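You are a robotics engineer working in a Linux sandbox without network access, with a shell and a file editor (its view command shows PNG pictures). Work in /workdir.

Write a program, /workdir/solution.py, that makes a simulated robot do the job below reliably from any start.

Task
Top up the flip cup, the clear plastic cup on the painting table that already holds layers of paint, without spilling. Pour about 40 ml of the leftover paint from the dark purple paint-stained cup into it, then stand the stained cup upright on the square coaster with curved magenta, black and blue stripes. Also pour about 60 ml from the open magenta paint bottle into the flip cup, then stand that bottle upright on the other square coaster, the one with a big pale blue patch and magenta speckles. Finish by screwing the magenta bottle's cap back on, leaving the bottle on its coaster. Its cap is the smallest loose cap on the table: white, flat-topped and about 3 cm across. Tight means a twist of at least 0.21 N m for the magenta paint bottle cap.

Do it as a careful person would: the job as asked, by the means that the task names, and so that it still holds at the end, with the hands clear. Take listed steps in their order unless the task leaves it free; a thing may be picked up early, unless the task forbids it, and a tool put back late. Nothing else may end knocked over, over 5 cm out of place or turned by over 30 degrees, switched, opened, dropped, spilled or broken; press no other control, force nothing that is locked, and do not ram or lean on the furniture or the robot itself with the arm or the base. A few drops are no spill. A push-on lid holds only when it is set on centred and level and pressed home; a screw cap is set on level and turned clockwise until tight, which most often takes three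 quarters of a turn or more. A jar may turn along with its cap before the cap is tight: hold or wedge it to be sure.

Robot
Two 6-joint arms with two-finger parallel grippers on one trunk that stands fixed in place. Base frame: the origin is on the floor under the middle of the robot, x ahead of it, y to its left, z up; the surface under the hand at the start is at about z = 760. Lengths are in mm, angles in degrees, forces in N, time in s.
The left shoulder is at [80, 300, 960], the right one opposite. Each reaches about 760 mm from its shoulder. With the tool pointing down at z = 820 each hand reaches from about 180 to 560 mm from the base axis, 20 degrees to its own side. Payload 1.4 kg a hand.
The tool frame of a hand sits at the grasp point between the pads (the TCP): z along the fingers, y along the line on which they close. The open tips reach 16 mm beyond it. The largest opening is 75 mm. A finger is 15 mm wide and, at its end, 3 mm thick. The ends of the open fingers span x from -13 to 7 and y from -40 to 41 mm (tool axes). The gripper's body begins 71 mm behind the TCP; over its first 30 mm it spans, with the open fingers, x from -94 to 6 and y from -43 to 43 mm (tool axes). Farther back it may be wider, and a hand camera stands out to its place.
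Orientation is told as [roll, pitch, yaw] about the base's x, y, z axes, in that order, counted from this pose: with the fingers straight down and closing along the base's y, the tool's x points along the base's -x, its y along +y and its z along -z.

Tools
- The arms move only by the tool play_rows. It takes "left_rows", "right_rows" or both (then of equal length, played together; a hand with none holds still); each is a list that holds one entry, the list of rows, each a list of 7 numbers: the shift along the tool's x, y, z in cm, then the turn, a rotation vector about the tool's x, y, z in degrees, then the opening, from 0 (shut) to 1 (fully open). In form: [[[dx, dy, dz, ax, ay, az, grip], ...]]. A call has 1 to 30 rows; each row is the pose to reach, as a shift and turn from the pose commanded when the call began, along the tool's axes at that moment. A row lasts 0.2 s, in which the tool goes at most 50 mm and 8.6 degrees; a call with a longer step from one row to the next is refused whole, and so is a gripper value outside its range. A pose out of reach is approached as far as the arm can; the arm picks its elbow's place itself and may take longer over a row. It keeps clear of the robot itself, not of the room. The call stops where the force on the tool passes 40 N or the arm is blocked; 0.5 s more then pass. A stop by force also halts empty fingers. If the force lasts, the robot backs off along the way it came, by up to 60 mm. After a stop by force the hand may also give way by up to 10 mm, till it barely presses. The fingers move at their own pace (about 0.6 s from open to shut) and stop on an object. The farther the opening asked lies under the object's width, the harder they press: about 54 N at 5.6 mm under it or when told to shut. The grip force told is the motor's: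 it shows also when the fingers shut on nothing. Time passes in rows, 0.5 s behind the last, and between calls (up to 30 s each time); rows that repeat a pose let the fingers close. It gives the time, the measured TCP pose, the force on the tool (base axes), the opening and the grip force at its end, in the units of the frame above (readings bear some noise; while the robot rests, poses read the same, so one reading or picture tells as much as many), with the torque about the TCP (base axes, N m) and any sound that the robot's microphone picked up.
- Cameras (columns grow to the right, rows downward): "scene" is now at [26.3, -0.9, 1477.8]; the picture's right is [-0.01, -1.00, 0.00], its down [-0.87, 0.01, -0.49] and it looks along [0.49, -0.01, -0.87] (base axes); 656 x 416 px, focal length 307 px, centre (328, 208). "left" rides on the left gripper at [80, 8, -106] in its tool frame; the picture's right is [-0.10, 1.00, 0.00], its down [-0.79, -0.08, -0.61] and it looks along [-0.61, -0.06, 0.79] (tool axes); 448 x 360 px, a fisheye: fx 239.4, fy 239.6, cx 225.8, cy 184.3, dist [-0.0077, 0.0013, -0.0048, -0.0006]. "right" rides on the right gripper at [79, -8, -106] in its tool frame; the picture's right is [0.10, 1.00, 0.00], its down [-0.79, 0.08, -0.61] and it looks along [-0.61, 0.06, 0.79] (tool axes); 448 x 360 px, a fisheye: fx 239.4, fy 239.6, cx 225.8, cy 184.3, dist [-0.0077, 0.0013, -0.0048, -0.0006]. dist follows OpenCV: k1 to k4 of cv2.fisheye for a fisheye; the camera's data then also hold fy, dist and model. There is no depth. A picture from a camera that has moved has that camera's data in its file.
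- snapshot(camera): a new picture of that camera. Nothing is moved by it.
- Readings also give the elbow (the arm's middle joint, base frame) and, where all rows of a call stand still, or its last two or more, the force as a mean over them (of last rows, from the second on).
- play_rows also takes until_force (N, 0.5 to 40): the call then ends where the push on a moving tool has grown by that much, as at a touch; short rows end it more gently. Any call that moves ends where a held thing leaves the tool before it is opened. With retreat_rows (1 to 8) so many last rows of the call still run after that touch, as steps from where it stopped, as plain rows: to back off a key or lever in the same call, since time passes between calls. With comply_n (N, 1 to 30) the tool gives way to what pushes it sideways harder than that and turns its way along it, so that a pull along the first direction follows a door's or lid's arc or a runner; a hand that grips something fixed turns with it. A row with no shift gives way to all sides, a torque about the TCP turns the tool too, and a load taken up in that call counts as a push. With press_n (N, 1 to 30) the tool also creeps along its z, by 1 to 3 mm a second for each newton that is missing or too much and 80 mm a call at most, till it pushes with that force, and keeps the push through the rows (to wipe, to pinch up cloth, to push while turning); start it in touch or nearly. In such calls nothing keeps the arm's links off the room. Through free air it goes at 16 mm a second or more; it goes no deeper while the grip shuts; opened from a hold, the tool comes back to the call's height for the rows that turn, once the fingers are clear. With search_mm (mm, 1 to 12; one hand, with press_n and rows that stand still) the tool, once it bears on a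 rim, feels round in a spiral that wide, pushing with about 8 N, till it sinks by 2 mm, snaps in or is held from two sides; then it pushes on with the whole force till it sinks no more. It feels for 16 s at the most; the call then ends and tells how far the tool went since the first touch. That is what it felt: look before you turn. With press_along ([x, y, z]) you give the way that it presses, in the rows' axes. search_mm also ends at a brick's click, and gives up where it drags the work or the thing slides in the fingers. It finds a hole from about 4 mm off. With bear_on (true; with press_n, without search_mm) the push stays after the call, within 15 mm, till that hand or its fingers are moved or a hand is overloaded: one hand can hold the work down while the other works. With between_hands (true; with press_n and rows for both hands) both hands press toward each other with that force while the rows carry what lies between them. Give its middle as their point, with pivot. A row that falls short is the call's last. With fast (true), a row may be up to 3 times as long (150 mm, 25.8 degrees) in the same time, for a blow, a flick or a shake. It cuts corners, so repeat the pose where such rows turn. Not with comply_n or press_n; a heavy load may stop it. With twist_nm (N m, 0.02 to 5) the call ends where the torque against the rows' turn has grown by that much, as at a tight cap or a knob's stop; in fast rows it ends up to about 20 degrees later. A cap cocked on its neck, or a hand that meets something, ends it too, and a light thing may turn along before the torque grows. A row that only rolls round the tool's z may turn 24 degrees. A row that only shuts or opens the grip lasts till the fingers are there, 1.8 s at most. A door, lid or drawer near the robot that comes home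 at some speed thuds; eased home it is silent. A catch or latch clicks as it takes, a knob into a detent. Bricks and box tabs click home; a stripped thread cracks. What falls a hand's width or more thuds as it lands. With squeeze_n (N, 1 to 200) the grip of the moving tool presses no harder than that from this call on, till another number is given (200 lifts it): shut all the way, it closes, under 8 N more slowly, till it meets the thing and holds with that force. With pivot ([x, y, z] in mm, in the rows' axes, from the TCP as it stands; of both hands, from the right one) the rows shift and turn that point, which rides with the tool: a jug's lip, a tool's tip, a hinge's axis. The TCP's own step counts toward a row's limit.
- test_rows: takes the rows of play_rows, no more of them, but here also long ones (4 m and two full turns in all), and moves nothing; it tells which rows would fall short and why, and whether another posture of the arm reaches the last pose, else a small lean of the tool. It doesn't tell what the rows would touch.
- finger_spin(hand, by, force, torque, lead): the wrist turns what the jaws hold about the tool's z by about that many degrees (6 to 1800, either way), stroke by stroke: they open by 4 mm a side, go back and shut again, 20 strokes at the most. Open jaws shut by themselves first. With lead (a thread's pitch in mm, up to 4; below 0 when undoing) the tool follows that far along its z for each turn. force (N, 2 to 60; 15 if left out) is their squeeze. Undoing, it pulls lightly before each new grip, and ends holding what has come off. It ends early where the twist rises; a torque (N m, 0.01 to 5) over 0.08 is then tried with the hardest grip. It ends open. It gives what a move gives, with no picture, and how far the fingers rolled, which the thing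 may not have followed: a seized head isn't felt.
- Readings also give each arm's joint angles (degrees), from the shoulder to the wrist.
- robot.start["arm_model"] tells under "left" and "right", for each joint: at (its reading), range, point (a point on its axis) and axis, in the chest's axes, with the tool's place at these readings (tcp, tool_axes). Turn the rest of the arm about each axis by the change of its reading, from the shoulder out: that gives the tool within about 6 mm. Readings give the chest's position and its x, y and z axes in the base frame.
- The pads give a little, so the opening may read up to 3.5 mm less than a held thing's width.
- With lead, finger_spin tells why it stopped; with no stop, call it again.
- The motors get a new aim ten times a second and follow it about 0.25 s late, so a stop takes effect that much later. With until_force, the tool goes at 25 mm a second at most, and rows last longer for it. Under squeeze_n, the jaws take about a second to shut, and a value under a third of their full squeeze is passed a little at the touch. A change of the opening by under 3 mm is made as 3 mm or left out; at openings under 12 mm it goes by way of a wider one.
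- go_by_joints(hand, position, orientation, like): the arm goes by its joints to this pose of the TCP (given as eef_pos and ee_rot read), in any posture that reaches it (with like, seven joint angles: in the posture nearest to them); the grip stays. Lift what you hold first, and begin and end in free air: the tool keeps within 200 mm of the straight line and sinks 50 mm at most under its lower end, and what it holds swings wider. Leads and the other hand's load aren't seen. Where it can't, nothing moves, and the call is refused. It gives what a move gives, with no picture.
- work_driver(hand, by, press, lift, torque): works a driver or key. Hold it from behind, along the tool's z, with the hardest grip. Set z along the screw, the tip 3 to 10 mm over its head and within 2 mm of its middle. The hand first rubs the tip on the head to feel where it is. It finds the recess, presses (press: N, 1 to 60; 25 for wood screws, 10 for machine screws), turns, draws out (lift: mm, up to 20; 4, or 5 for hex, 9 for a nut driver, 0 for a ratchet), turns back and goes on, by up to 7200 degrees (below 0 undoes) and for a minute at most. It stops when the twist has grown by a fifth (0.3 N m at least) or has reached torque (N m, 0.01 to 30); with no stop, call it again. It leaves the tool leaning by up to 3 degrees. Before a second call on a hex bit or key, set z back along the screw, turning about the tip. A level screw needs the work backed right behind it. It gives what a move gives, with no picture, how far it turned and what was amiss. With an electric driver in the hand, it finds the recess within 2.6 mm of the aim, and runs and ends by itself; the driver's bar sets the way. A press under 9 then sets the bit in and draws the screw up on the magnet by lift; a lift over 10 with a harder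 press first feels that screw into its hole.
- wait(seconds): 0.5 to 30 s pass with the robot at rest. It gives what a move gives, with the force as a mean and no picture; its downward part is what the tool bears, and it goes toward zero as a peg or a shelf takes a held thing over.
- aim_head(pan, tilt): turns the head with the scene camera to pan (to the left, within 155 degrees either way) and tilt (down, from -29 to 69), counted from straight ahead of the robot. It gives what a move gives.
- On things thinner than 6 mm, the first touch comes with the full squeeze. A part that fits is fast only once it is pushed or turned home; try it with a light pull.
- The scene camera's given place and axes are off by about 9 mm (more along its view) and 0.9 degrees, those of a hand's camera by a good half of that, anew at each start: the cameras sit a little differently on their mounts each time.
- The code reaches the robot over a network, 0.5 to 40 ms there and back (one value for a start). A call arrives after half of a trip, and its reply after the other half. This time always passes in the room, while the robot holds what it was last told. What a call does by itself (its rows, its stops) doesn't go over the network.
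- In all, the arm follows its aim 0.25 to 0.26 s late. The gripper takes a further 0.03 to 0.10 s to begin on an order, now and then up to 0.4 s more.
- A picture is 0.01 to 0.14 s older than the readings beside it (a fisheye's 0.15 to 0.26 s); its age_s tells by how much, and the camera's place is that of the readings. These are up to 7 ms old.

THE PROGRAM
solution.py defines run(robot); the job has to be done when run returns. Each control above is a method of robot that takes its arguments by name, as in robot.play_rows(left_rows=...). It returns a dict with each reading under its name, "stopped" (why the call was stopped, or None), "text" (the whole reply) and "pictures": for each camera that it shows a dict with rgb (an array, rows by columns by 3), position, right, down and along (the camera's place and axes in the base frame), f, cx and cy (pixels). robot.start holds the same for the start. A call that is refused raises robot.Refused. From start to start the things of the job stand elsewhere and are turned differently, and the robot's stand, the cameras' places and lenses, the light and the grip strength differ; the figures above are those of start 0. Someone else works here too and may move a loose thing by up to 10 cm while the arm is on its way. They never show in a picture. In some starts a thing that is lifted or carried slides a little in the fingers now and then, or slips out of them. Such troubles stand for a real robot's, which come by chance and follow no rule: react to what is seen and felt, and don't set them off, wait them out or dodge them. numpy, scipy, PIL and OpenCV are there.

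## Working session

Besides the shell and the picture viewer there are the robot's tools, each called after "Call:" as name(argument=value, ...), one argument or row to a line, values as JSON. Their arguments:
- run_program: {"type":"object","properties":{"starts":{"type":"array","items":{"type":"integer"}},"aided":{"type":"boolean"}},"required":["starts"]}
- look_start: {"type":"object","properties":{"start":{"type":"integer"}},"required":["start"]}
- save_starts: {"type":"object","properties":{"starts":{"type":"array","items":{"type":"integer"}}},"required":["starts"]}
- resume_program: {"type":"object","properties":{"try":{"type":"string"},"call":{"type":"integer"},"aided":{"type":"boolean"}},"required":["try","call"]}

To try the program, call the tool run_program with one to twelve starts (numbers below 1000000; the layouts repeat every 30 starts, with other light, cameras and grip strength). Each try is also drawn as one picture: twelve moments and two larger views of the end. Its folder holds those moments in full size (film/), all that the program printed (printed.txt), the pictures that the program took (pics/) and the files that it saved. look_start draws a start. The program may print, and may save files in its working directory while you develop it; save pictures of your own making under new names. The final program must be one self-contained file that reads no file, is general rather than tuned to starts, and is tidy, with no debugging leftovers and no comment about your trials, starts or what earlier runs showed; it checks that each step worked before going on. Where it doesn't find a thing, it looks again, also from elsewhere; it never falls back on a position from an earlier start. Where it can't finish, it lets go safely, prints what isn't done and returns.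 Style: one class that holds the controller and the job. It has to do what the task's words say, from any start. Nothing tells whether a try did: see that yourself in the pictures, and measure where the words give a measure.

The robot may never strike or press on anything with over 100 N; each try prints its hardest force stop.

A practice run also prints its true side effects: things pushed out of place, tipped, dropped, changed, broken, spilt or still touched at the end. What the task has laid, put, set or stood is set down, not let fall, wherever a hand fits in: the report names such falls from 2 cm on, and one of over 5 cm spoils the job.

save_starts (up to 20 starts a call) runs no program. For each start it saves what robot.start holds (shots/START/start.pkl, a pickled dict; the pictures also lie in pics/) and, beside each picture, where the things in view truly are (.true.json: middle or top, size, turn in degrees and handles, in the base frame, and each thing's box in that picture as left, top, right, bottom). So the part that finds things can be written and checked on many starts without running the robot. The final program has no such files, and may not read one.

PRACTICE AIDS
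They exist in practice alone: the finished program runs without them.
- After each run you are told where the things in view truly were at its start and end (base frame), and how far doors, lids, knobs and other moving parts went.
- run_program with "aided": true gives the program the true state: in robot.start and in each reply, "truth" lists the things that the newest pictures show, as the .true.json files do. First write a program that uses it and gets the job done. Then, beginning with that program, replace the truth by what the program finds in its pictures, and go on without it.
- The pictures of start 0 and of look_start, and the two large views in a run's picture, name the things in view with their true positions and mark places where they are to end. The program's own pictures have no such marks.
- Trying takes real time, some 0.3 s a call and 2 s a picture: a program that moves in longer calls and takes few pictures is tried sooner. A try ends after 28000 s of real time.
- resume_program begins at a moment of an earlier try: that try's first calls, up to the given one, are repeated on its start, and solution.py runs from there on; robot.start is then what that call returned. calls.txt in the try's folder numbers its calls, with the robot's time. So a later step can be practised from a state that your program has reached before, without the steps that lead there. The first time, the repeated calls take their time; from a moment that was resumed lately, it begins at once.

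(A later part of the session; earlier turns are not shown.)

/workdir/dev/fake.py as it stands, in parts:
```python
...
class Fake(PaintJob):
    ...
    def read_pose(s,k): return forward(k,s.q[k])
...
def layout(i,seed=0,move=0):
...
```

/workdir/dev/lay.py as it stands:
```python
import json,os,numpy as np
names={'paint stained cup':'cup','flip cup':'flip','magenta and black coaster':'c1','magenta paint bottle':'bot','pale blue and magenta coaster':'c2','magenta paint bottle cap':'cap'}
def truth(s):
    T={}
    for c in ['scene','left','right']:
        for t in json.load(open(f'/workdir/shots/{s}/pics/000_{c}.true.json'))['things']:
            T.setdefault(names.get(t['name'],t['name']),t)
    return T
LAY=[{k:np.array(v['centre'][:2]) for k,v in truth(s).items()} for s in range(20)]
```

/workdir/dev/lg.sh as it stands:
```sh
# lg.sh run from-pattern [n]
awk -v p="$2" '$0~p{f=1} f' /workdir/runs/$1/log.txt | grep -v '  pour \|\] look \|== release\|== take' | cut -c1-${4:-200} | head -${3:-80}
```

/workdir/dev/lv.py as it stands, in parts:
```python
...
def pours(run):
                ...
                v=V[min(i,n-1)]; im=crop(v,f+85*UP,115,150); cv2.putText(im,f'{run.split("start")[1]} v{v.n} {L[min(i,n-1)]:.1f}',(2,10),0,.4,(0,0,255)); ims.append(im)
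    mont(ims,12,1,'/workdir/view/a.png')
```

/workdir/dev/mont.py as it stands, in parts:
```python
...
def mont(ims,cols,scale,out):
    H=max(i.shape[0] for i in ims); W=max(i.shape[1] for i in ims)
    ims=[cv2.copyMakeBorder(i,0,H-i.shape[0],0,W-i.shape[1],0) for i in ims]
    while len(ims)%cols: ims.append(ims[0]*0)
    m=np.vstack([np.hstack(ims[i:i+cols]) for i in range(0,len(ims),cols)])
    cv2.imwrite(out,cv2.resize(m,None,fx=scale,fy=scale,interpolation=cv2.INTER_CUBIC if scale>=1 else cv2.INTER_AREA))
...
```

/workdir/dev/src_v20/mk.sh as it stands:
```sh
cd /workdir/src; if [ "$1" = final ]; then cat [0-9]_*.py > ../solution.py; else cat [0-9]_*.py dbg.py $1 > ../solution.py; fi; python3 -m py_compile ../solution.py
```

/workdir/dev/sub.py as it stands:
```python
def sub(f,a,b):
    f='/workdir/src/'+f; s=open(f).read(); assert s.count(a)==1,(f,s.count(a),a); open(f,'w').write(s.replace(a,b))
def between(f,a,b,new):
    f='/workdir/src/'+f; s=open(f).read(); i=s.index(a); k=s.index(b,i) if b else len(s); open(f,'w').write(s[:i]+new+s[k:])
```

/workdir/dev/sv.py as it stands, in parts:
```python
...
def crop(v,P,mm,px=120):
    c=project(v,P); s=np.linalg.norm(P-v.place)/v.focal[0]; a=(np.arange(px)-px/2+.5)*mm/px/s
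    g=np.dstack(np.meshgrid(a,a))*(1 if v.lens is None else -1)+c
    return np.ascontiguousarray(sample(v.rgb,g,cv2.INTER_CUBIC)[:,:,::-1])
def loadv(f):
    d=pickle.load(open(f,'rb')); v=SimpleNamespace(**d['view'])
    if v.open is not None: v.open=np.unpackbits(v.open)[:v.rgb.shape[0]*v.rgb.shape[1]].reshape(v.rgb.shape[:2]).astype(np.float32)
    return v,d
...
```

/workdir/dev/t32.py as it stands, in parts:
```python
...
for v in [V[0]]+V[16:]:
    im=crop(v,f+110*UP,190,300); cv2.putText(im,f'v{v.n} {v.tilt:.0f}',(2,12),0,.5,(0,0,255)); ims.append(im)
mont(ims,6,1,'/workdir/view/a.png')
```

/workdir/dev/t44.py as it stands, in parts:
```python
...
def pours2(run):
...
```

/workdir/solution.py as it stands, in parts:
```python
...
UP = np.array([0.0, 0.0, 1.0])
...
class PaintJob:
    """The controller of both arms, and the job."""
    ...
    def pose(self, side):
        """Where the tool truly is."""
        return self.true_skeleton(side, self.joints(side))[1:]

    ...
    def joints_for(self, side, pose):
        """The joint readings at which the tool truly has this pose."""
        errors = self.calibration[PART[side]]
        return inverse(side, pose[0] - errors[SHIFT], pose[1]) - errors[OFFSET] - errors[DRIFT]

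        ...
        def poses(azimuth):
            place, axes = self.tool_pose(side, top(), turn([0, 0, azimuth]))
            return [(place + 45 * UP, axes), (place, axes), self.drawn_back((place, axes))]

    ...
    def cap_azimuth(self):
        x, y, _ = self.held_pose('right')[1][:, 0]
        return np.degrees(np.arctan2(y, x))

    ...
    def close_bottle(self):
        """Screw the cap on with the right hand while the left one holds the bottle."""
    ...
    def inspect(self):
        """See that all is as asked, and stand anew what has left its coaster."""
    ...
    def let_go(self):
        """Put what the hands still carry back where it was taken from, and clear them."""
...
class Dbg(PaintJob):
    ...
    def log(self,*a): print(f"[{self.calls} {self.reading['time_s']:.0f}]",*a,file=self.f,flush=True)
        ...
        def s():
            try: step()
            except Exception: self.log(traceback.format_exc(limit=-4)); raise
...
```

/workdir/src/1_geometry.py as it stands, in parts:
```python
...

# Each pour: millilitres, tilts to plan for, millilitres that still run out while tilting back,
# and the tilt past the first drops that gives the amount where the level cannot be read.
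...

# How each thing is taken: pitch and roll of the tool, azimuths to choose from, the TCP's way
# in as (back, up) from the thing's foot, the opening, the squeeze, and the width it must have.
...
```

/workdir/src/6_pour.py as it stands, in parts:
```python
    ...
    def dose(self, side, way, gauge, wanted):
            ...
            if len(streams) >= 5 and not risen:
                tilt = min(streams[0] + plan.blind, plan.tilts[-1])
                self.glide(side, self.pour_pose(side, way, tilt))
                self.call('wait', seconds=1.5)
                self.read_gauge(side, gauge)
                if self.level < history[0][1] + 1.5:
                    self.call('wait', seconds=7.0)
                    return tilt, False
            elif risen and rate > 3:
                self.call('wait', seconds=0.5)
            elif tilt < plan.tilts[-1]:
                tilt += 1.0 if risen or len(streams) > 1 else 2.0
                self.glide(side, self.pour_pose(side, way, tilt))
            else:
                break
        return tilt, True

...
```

```bash
cd /workdir/dev && cat > t48.py <<'E'
from t44 import *
from fake import Fake
import copy
class P(Fake):
    pour=PaintJob.pour
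    def approach_flip_cup(s,side): return s.way,s.v0
    def snapshot(s,c):
        v=s.V[min(s.i,len(s.V)-1)]; s.i+=1; s.reading['time_s']=v.t+max(s.i-len(s.V),0); s.q[s.side]=s.joints_for(s.side,v.h[2]); return v
    def glide(s,side,pose,*a,**k): s.log.append(round(np.degrees(np.arccos((pose[1]@s.arms[side].held.axes)[2,2]))))
    def settle(s,*a): pass
    def go_home(s): pass
    def open_part(s,v): return s.v0.open
for run in ('019_start0','020_start2'):
    for k,(f,v0,V) in enumerate(pours2(run)):
        j=P({'flip cup':f},np.zeros(48)); side,h,p,w=V[0].h; j.side=side; j.arms[side].held=h; j.v0=v0; j.V=V; j.i=0; j.log=[]; j.level=v0.level; j.way=(-70,-130) if k==0 else (25,85)
        if k: j.missing={'cup':0}
        try: j.pour(side,h.name)
        except RuntimeError as e: print(e)
        print(run,k,j.log,j.i,len(V),j.missing)
class C(Fake):
    screw=PaintJob.screw
    def swivel(s,foot,az,**o):
        a=s.cap_azimuth(); r=super().swivel(foot,az,**o); s.n+=bool(o); print(round(a),'->',round(s.cap_azimuth()),end='; ')
        return r[0],('the torque grew' if o and s.n>=s.N else None)
    def send(s,side,poses,**o):
        s.arms[side].aim=poses[-1]; s.reading['right_ft_torque'][2]+=.1
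    def relax(s,side): s.arms[side].aim=s.read_pose(side)
from fake import layout
for N in (4,1):
    j=C(*layout(0)); j.n=0; j.N=N; j.reading['right_ft_torque']=[0,0,0]; j.things['bottle']=j.things['pale coaster']+7*UP
    try: j.close_bottle(); j.inspect()
    except RuntimeError as e: print(e); j.let_go(); print(j.things['cap'],j.pose('right')[0],j.pose('left')[0])
E
OMP_NUM_THREADS=1 python3 t48.py; python3 -m pyflakes ../solution.py 2>&1 | head
```

```text
Poured about 33 ml from the cup, by the level.
019_start0 0 [60, 62, 64, 66, 68, 70, 72, 74, 76, 78, 80, 82, 84, 85, 86, 87, 88, 89, 90, 91, 92, 93, 94, 95, 96, 97, 98, 99, 100, 101, 102, 103, 104, 60] 38 20 {'cup': np.float64(7.244456588113266)}
Poured about 60 ml from the bottle, by the tilt, as the level could not be read.
019_start0 1 [55, 57, 59, 61, 63, 65, 67, 69, 71, 73, 75, 77, 79, 81, 83, 85, 87, 89, 91, 92, 93, 94, 95, 55] 24 31 {'cup': 0, 'bottle': 0}
Poured about 41 ml from the cup, by the level.
020_start2 0 [60, 62, 64, 66, 68, 70, 72, 74, 76, 78, 80, 81, 82, 83, 84, 85, 86, 87, 60] 22 23 {'cup': np.float64(-0.5662651336756894)}
Poured about 55 ml from the bottle, by the level.
020_start2 1 [55, 57, 59, 61, 63, 65, 67, 69, 71, 73, 75, 77, 79, 81, 83, 85, 87, 89, 91, 93, 95, 97, 98, 99, 100, 101, 102, 103, 104, 105, 106, 55] 38 39 {'cup': 0, 'bottle': np.float64(4.643732971134345)}
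88 -> 8; 8 -> 88; 88 -> 8; 8 -> 88; 88 -> 8; 8 -> 88; 88 -> 8; The cap is tight after 320 degrees, at about 0.37 N m.
88 -> 8; 8 -> 88; the cap does not run down its thread
[ 420. -110.  760.] [ 340. -340. 1015.] [ 340.  340. 1015.]
python3.13: No module named pyflakes
```

```bash
cd /workdir/dev && cat > ed.py <<'E'
from sub import *
between('1_geometry.py',"# Each pour:","# How each thing is taken",'''# Each pour: millilitres, tilts to plan for, the step that keeps up a gentle flow, millilitres
# that still run out while tilting back, and the tilt past the first drops that gives the amount.
POURS = {
    'cup': SimpleNamespace(amount=40, tilts=(60, 72, 84, 94, 104), step=1.0, tail=2.7, blind=8),
    'bottle': SimpleNamespace(amount=60, tilts=(55, 70, 84, 96, 108), step=0.6, tail=5, blind=6)}

''')
sub('6_pour.py',"tilt += 1.0 if risen or len(streams) > 1 else 2.0","tilt += plan.step if risen else 1.0 if len(streams) > 1 else 2.0")
sub('6_pour.py',"elif risen and rate > 3:","elif risen and rate > 3.5:")
E
python3 ed.py && sh ../src/mk.sh
```

```text
(no output)
```

Call:
run_program(
  starts=[8,14,16,19],
  aided=true,
)

```text
start 8: the program ran to its end; ended at 483 s after 354 calls; force stops 0; side effects: none; picture: runs/029_start8/film.png
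truly, at the start (base frame, mm): paint stained cup middle [530.0, 185.0, 822.0], turned -176.0 degrees; flip cup middle [561.0, -50.0, 822.0], turned 60.0 degrees; magenta and black coaster middle [385.0, 105.0, 763.0], turned 21.0 degrees; magenta paint bottle middle [647.0, -307.0, 845.0], turned -89.0 degrees; pale blue and magenta coaster middle [424.0, -112.0, 763.0], turned -99.0 degrees; magenta paint bottle cap middle [420.0, -210.0, 768.0], turned -90.0 degrees; plastic riser middle [718.0, 376.0, 791.0], turned -90.0 degrees; purple coated stir stick middle [700.0, -450.0, 761.0], turned -4.0 degrees; clean stir stick middle [696.0, -480.0, 761.0], turned -1.0 degrees; clean stir stick middle [692.0, -510.0, 761.0], turned 2.0 degrees; orange stained stir stick middle [668.0, -44.0, 761.0], turned -85.0 degrees; plastic riser middle [739.0, -56.0, 791.0], turned -90.0 degrees
truly, at the end (base frame, mm): paint stained cup middle [384.0, 103.0, 829.0], turned 165.0 degrees; flip cup middle [561.0, -50.0, 822.0], turned 60.0 degrees; magenta and black coaster middle [385.0, 105.0, 763.0], turned 21.0 degrees; magenta paint bottle middle [429.0, -115.0, 852.0], turned -103.0 degrees; pale blue and magenta coaster middle [424.0, -112.0, 763.0], turned -99.0 degrees; magenta paint bottle cap middle [429.0, -115.0, 932.0], turned -29.0 degrees; plastic riser middle [718.0, 376.0, 791.0], turned -90.0 degrees
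truly, parts that move: kitchen scale tare button slides from 0 (shut) to 2 (open) mm: -0 at the start, -0 to -0 on the way, -0 at the end
Poured about 42 ml from the cup, by the level.
Poured about 60 ml from the bottle, by the tilt, as the level could not be read.
The cap is tight after 265 degrees, at about 0.34 N m.
The job is done.

start 14: the program ran to its end; ended at 416 s after 400 calls; force stops 0; side effects: magenta bottle tipped; spilled 27 ml or g; something was spilt; picture: runs/029_start14/film.png
truly, at the start (base frame, mm): paint stained cup middle [492.0, 154.0, 822.0], turned -105.0 degrees; flip cup middle [522.0, -23.0, 822.0], turned 110.0 degrees; magenta and black coaster middle [338.0, 24.0, 763.0], turned 5.0 degrees; magenta paint bottle middle [568.0, -212.0, 845.0], turned -37.0 degrees; pale blue and magenta coaster middle [392.0, -115.0, 763.0], turned 86.0 degrees; magenta paint bottle cap middle [420.0, -210.0, 768.0], turned -90.0 degrees; plastic riser middle [718.0, 376.0, 791.0], turned -90.0 degrees; purple coated stir stick middle [700.0, -450.0, 761.0], turned -4.0 degrees; clean stir stick middle [696.0, -480.0, 761.0], turned -1.0 degrees; clean stir stick middle [692.0, -510.0, 761.0], turned 2.0 degrees; orange stained stir stick middle [668.0, -44.0, 761.0], turned -85.0 degrees; plastic riser middle [739.0, -56.0, 791.0], turned -90.0 degrees
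truly, at the end (base frame, mm): paint stained cup middle [340.0, 17.0, 829.0], turned -126.0 degrees; flip cup middle [522.0, -23.0, 822.0], turned 110.0 degrees; magenta and black coaster middle [338.0, 24.0, 763.0], turned 5.0 degrees; magenta paint bottle middle [530.0, -225.0, 789.0], turned -67.0 degrees; pale blue and magenta coaster middle [392.0, -115.0, 763.0], turned 86.0 degrees; magenta paint bottle cap middle [420.0, -210.0, 768.0], turned -90.0 degrees; plastic riser middle [718.0, 376.0, 791.0], turned -90.0 degrees
Poured about 41 ml from the cup, by the level.
Trouble in pouring from the bottle: 62 ml from the bottle are still missing
Trouble in pouring from the bottle: 62 ml from the bottle are still missing
Trouble in pouring from the bottle: 61 ml from the bottle are still missing
Not done: pouring from the bottle; standing the bottle on the pale coaster; screwing the cap on; the final check

start 16: the program ran to its end; ended at 582 s after 441 calls; force stops 0; side effects: none; picture: runs/029_start16/film.png
truly, at the start (base frame, mm): paint stained cup middle [459.0, 246.0, 822.0], turned 150.0 degrees; flip cup middle [546.0, 118.0, 822.0], turned 84.0 degrees; magenta and black coaster middle [315.0, 233.0, 763.0], turned 115.0 degrees; magenta paint bottle middle [525.0, -139.0, 845.0], turned -63.0 degrees; pale blue and magenta coaster middle [352.0, 37.0, 763.0], turned -144.0 degrees; magenta paint bottle cap middle [370.0, -110.0, 768.0], turned -90.0 degrees; purple coated stir stick middle [650.0, -350.0, 761.0], turned -4.0 degrees; clean stir stick middle [646.0, -380.0, 761.0], turned -1.0 degrees; clean stir stick middle [642.0, -410.0, 761.0], turned 2.0 degrees; plastic riser middle [668.0, 476.0, 791.0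], turned -90.0 degrees; orange stained stir stick middle [618.0, 56.0, 761.0], turned -85.0 degrees; plastic riser middle [689.0, 44.0, 791.0], turned -90.0 degrees
truly, at the end (base frame, mm): paint stained cup middle [314.0, 232.0, 829.0], turned 152.0 degrees; flip cup middle [546.0, 118.0, 822.0], turned 84.0 degrees; magenta and black coaster middle [315.0, 233.0, 763.0], turned 115.0 degrees; magenta paint bottle middle [346.0, 38.0, 852.0], turned -26.0 degrees; pale blue and magenta coaster middle [352.0, 37.0, 763.0], turned -145.0 degrees; magenta paint bottle cap middle [346.0, 38.0, 932.0], turned 82.0 degrees; clean stir stick middle [646.0, -380.0, 761.0], turned -1.0 degrees; clean stir stick middle [642.0, -410.0, 761.0], turned 2.0 degrees; purple coated stir stick middle [650.0, -350.0, 761.0], turned -4.0 degrees; plastic riser middle [668.0, 476.0, 791.0], turned -90.0 degrees
Poured about 36 ml from the cup, by the level.
Trouble in pouring from the bottle: the bottle slipped out of the fingers
Poured about 54 ml from the bottle, by the level.
The cap is tight after 263 degrees, at about 0.33 N m.
The job is done.

start 19: the program ran to its end; ended at 483 s after 356 calls; force stops 0; side effects: none; picture: runs/029_start19/film.png
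truly, at the start (base frame, mm): paint stained cup middle [457.0, 268.0, 822.0], turned 2.0 degrees; flip cup middle [538.0, -13.0, 822.0], turned -161.0 degrees; magenta and black coaster middle [334.0, 128.0, 763.0], turned -74.0 degrees; magenta paint bottle middle [543.0, -177.0, 845.0], turned -173.0 degrees; pale blue and magenta coaster middle [361.0, -36.0, 763.0], turned 149.0 degrees; magenta paint bottle cap middle [370.0, -160.0, 768.0], turned -90.0 degrees; purple coated stir stick middle [650.0, -400.0, 761.0], turned -4.0 degrees; clean stir stick middle [646.0, -430.0, 761.0], turned -1.0 degrees; clean stir stick middle [642.0, -460.0, 761.0], turned 2.0 degrees; toothpick middle [627.0, 205.0, 761.0], turned -66.0 degrees; plastic riser middle [668.0, 426.0, 791.0], turned -90.0 degrees; orange stained stir stick middle [618.0, 6.0, 761.0], turned -85.0 degrees; plastic riser middle [689.0, -6.0, 791.0], turned -90.0 degrees
truly, at the end (base frame, mm): paint stained cup middle [329.0, 128.0, 829.0], turned -4.0 degrees; flip cup middle [538.0, -13.0, 822.0], turned -161.0 degrees; magenta and black coaster middle [334.0, 128.0, 763.0], turned -74.0 degrees; magenta paint bottle middle [364.0, -41.0, 852.0], turned -130.0 degrees; pale blue and magenta coaster middle [361.0, -36.0, 763.0], turned 149.0 degrees; magenta paint bottle cap middle [364.0, -41.0, 932.0], turned 91.0 degrees; purple coated stir stick middle [650.0, -400.0, 761.0], turned -4.0 degrees; clean stir stick middle [646.0, -430.0, 761.0], turned -1.0 degrees; plastic riser middle [668.0, 426.0, 791.0], turned -90.0 degrees; clean stir stick middle [642.0, -460.0, 761.0], turned 2.0 degrees
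Poured about 42 ml from the cup, by the level.
Poured about 60 ml from the bottle, by the tilt, as the level could not be read.
The cap is tight after 264 degrees, at about 0.32 N m.
The job is done.
```

```bash
cd /workdir; for d in runs/029*; do echo $d; cat $d/printed.txt; done
```

```text
runs/029_start14
Poured about 41 ml from the cup, by the level.
Trouble in pouring from the bottle: 62 ml from the bottle are still missing
Trouble in pouring from the bottle: 62 ml from the bottle are still missing
Trouble in pouring from the bottle: 61 ml from the bottle are still missing
Not done: pouring from the bottle; standing the bottle on the pale coaster; screwing the cap on; the final check
runs/029_start16
Poured about 36 ml from the cup, by the level.
Trouble in pouring from the bottle: the bottle slipped out of the fingers
Poured about 54 ml from the bottle, by the level.
The cap is tight after 263 degrees, at about 0.33 N m.
The job is done.
runs/029_start19
Poured about 42 ml from the cup, by the level.
Poured about 60 ml from the bottle, by the tilt, as the level could not be read.
The cap is tight after 264 degrees, at about 0.32 N m.
The job is done.
runs/029_start8
Poured about 42 ml from the cup, by the level.
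Poured about 60 ml from the bottle, by the tilt, as the level could not be read.
The cap is tight after 265 degrees, at about 0.34 N m.
The job is done.
```

```bash
cd /workdir && cat > dev/pl.sh <<'E'
for r in "$@"; do echo "--- $r"; grep '  pour \|== dose' /workdir/runs/$r/log.txt | awk '{gsub(/[\[\]]/," "); print}' | awk '{ if ($3=="==") {printf "\n"; n=0} else {if (n==0) {b=$5; printf "v%s L%s c%s: ",$4,$5,$6}; n++; if ($8>73||n>6) printf "%d(%s)%.1f%s ", $8,$9,$5-b,($7>0?"*":"") } }'; echo; done
E
sh dev/pl.sh 029_start8 029_start19 029_start16 029_start14; sh dev/lg.sh 029_start14 'pour right' 42 210
```

```text
--- 029_start8

v21 L59. c5.2: 71(72)0.0 74(74)0.0 76(76)0.0 78(78)0.0 79(80)-0.7 81(82)0.5* 84(84)1.9* 84(84)4.3 84(84)5.0 84(84)5.8 85(85)5.9 86(86)6.8 86(87)6.9 87(88)7.6 89(89)8.0* 60(61)9.2* 
v58 L67.6 c3.6: 66(66)0.0 69(68)0.1 70(70)0.1 73(72)0.1 75(74)0.1 76(75)0.1 79(78)0.3 80(79)0.2 83(82)0.2 84(83)0.2 87(86)0.2 88(88)0.3* 90(90)0.2* 92(91)0.3* 92(92)0.3* 94(93)0.3* 94(94)0.4* 56(55)0.3 
--- 029_start19

v19 L58.6 c5.4: 71(72)-0.2 74(75)-0.2 75(76)-0.2 77(78)-0.2 80(80)-0.6* 82(82)1.3* 83(83)2.3* 83(83)4.3* 83(83)4.6 83(83)5.6* 83(84)5.9* 85(86)6.7* 85(86)7.1 86(87)7.5 88(88)8.2* 60(60)9.3* 
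v57 L70.3 c3.1: 67(67)0.1 68(69)0.1 71(72)0.1 72(73)0.2 75(75)0.2 76(77)0.2 78(79)0.2 81(82)0.2 82(83)0.2 85(85)0.2 87(87)0.2 88(89)0.1 90(91)0.1* 92(93)0.1* 94(95)0.2* 95(95)0.2* 96(97)0.3* 96(97)0.0* 56(56)0.3 
--- 029_start16

v18 L56.2 c4.4: 72(72)0.2 74(74)0.1 75(76)0.2 78(78)-3.7 79(80)3.2 79(80)5.3 80(80)6.3 80(80)7.3 80(80)8.3 60(61)8.3 
v54 L63.4 c2.9: 67(68)0.0 69(70)0.1 70(72)0.0 73(74)0.0 74(75)0.0 76(78)0.0 79(80)0.0 80(82)0.0 83(84)0.0 85(86)0.0 87(88)0.0* 88(90)0.0 90(92)2.7* 90(92)4.6* 90(92)8.0* 90(92)8.1* 90(92)9.8 91(92)9.8 92(94)10.4* 92(94)12.1* 92(94)12.2* 92(94)12.7* 93(94)14.6* 55(57)14.0* 
--- 029_start14

v19 L58. c5.4: 72(70)0.0 74(72)-0.1 75(74)-0.1 77(76)-0.1 80(78)-0.1 82(80)-0.8* 84(82)0.6* 84(83)1.6 84(83)3.0 84(83)4.1 84(83)4.2 86(84)5.3 86(85)5.6 88(86)6.1 89(88)6.8* 89(88)7.3* 90(89)8.0* 60(59)9.1* 
v59 L68.4 c4.: 66(67)-0.1 68(69)0.1 71(71)0.0 72(73)0.0 75(75)0.0 76(76)-0.1 79(58)-0.2 81(60)-0.2 83(62)-0.3 84(64)-0.5 86(66)-0.6 88(67)-0.4 91(70)-0.5 92(71)-0.5 95(74)-0.3 96(75)-0.4 98(77)-0.4 100(79)-0.4 103(81)-0.3 104(83)-0.3 106(84)-0.3* 109(87)-0.3* 57(38)-0.3 
v94 L68. c4.6: 66(47)0.1 69(49)0.0 70(51)0.1 72(52)0.1 75(55)0.0 76(56)0.0 79(58)-0.1 80(60)0.0 83(62)0.2 84(64)0.1 86(66)0.0 89(68)-0.1 90(69)-0.1 93(72)-0.1 94(73)0.0 96(75)0.0 99(77)0.0 100(79)0.0 103(81)0.0 105(83)0.1 107(85)0.2* 109(87)0.1* 57(38)0.2 
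v129 L68.9 c4.4: 66(47)0.0 68(49)0.0 71(51)0.0 72(53)0.1 75(54)0.1 76(56)0.0 79(58)0.0 80(60)0.1 83(62)0.1 84(64)0.1 87(66)0.0 88(68)0.1 90(69)0.0 92(71)0.2 95(73)0.2 96(75)0.1 99(77)0.1 100(79)0.1 102(81)0.1 105(83)0.2* 107(85)0.3* 108(86)0.3* 56(37)0.3 
[147 194] == pour right bottle
[149 195] pursue right [ 428.7 -284.1  945.2] [  3.  10. 101.  46.  89.  -7.] 8
[152 199] search bottle [51] 15 [2.9 1.3] 0.78
[152 199] pursue right [ 470.1 -228.5  883.8] [ 10.  21. 101.  32.  89.  -6.] 6
[155 202] search bottle [52] 15 [4.2 1.5] 0.84
[155 202] == reach_for right bottle 19
[155 202] pursue right [ 483.6 -240.6  868. ] [  3.  23. 152. -74.  75.  -6.] 35
[162 210] search bottle [53] 12 [3.3 2. ] 0.79
[165 216]   -> reach_for True 0s
[169 220] == plan_pour right
[169 220]   -> plan_pour (45, 90) 0s
[169 220] pursue left [522.3 104.3 915.5] [ 7. 47. 71. 55. 47. 99.] 38
[172 228] search flip cup [55] 15 [-1.1 -1.3] 0.47
[172 228] pursue right [521.2 -89.2 970.1] [ 32.  20.  95.  18. 102. -45.] 24
[177 236]   hold bottle [56, 57] [0. 0.] err [ 3.5 -2.8  0.8] tilt 53.3 53 w 56.9
[177 236] search flip cup [56] 15 [-0.1 -1.3] 0.39
[179 238] search flip cup [56, 58] 15 [-0.  -1.3] 0.4
[179 238] search flip cup [56, 58] 135 [-0.  -1.3] 0.4
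[180 240] == dose right 84.02622069913711
[235 267]   -> dose (109.0, True) 1s
[239 275] Traceback (most recent call last):
  File "solution.py", line 1680, in s
    try: step()
         ~~~~^^
  File "solution.py", line 1693, in f
    t=time.process_time(); r=getattr(PaintJob,name)(self,*a,**k)
                             ~~~~~~~~~~~~~~~~~~~~~~^^^^^^^^^^^^^
  File "solution.py", line 1407, in pour
    raise RuntimeError(f'{missing:.0f} ml from the {name} are still missing')
RuntimeError: 62 ml from the bottle are still missing

[239 275] PRINT Trouble in pouring from the bottle: 62 ml from the bottle are still missing
[239 275] pursue left [ 340.  340. 1015.] [-8. -4. 99. 65. 88. -7.] 38
[240 280] == pour right bottle
[242 282] == plan_pour right
[242 282]   -> plan_pour (45, 90) 0s
[242 282] pursue left [520.3 100.5 915.9] [  7.  46.  72.  54.  47. 100.] 38
[245 289] search flip cup [89] 15 [-0.8 -1.3] 0.35
[247 291] search flip cup [89, 90] 15 [-0.8 -0.8] 0.37
[247 291] search flip cup [89, 90] 135 [-0.8 -0.8] 0.37
[247 291] pursue right [519.2 -92.9 970. ] [ 32.  20.  96.  17. 101. -45.] 3
[252 295]   hold bottle [91, 92] [0. 0.] err [-0.3 -6.3  2.8] tilt 55.4 37 w 56.5
```

View /workdir/runs/029_start14/film.png

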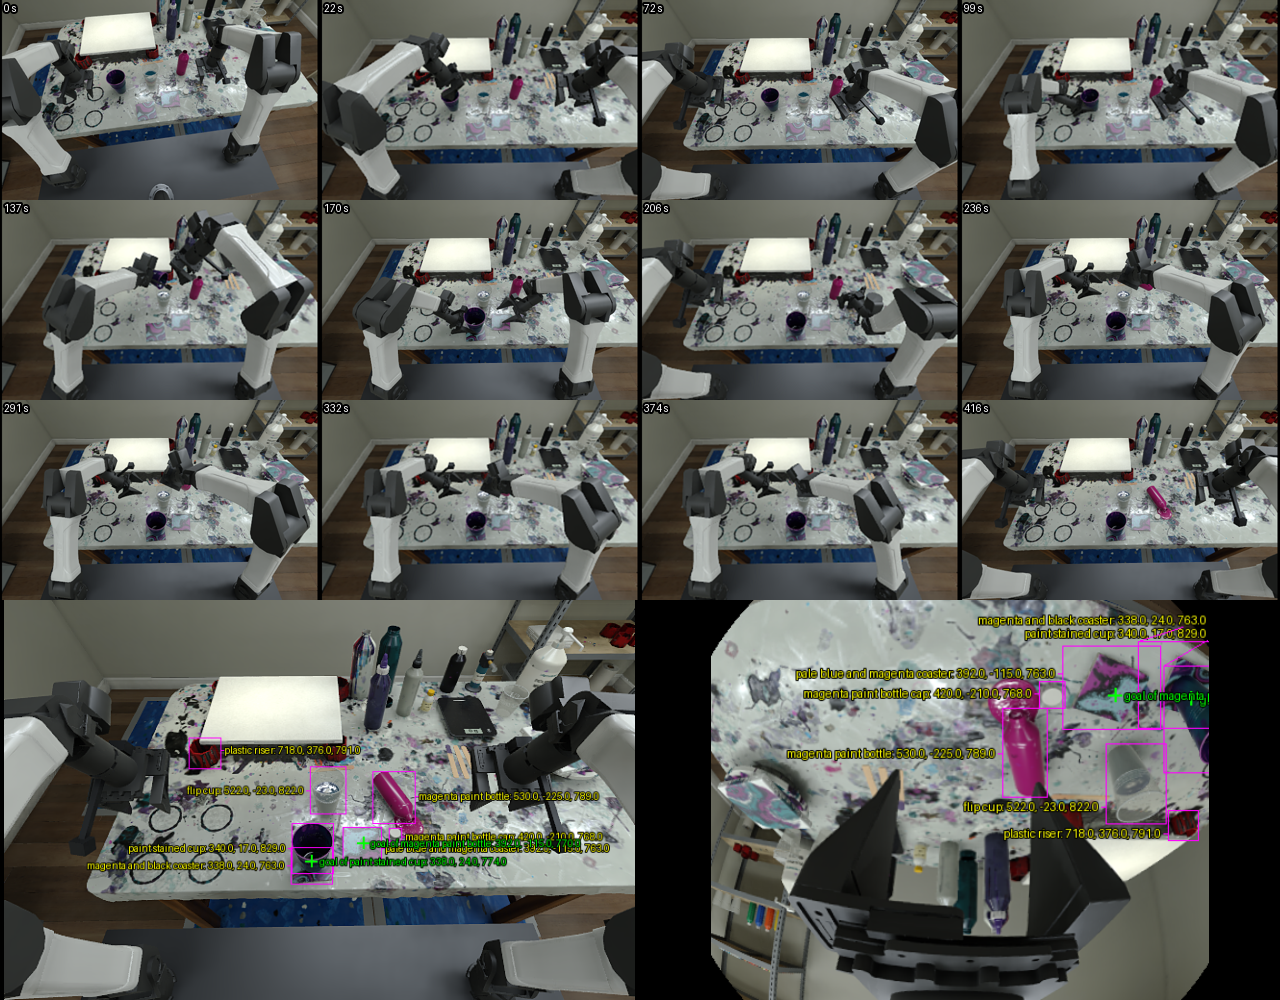

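```bash
cd /workdir/dev && cat > t42.py <<'E'
from lv import *
ims=[]
for run in ('029_start8','029_start19','029_start16'):
    f,v0,V=pours(run)[1]
    n=len(V); print(run,n,v0.level)
    for v in [V[0]]+V[15:23] if run!='029_start16' else [V[0]]+V[16:23]+[V[-1]]:
        im=crop(v,f+90*UP,170,200)[::-1,::-1].copy(); cv2.putText(im,f'v{v.n} {v.tilt:.0f}',(2,10),0,.4,(0,0,255)); ims.append(im)
    while len(ims)%9: ims.append(ims[-1]*0)
    F=sorted(glob.glob(f'/workdir/runs/{run}/v*scene_look.pkl'))
    for g in [F[0]]+F[-16::2]:
        v,d=loadv(g); im=crop(v,f+70*UP,170,200); cv2.putText(im,g.split('/')[-1][:4]+f" t{d['t']:.0f}",(2,10),0,.4,(0,0,255)); ims.append(im)
    while len(ims)%9: ims.append(ims[-1]*0)
mont(ims,9,1,'/workdir/view/a.png')
E
OMP_NUM_THREADS=1 python3 t42.py
```

```text
029_start8 24 68.2318001576959
029_start19 25 67.93063514663967
029_start16 30 64.49503137130861
```

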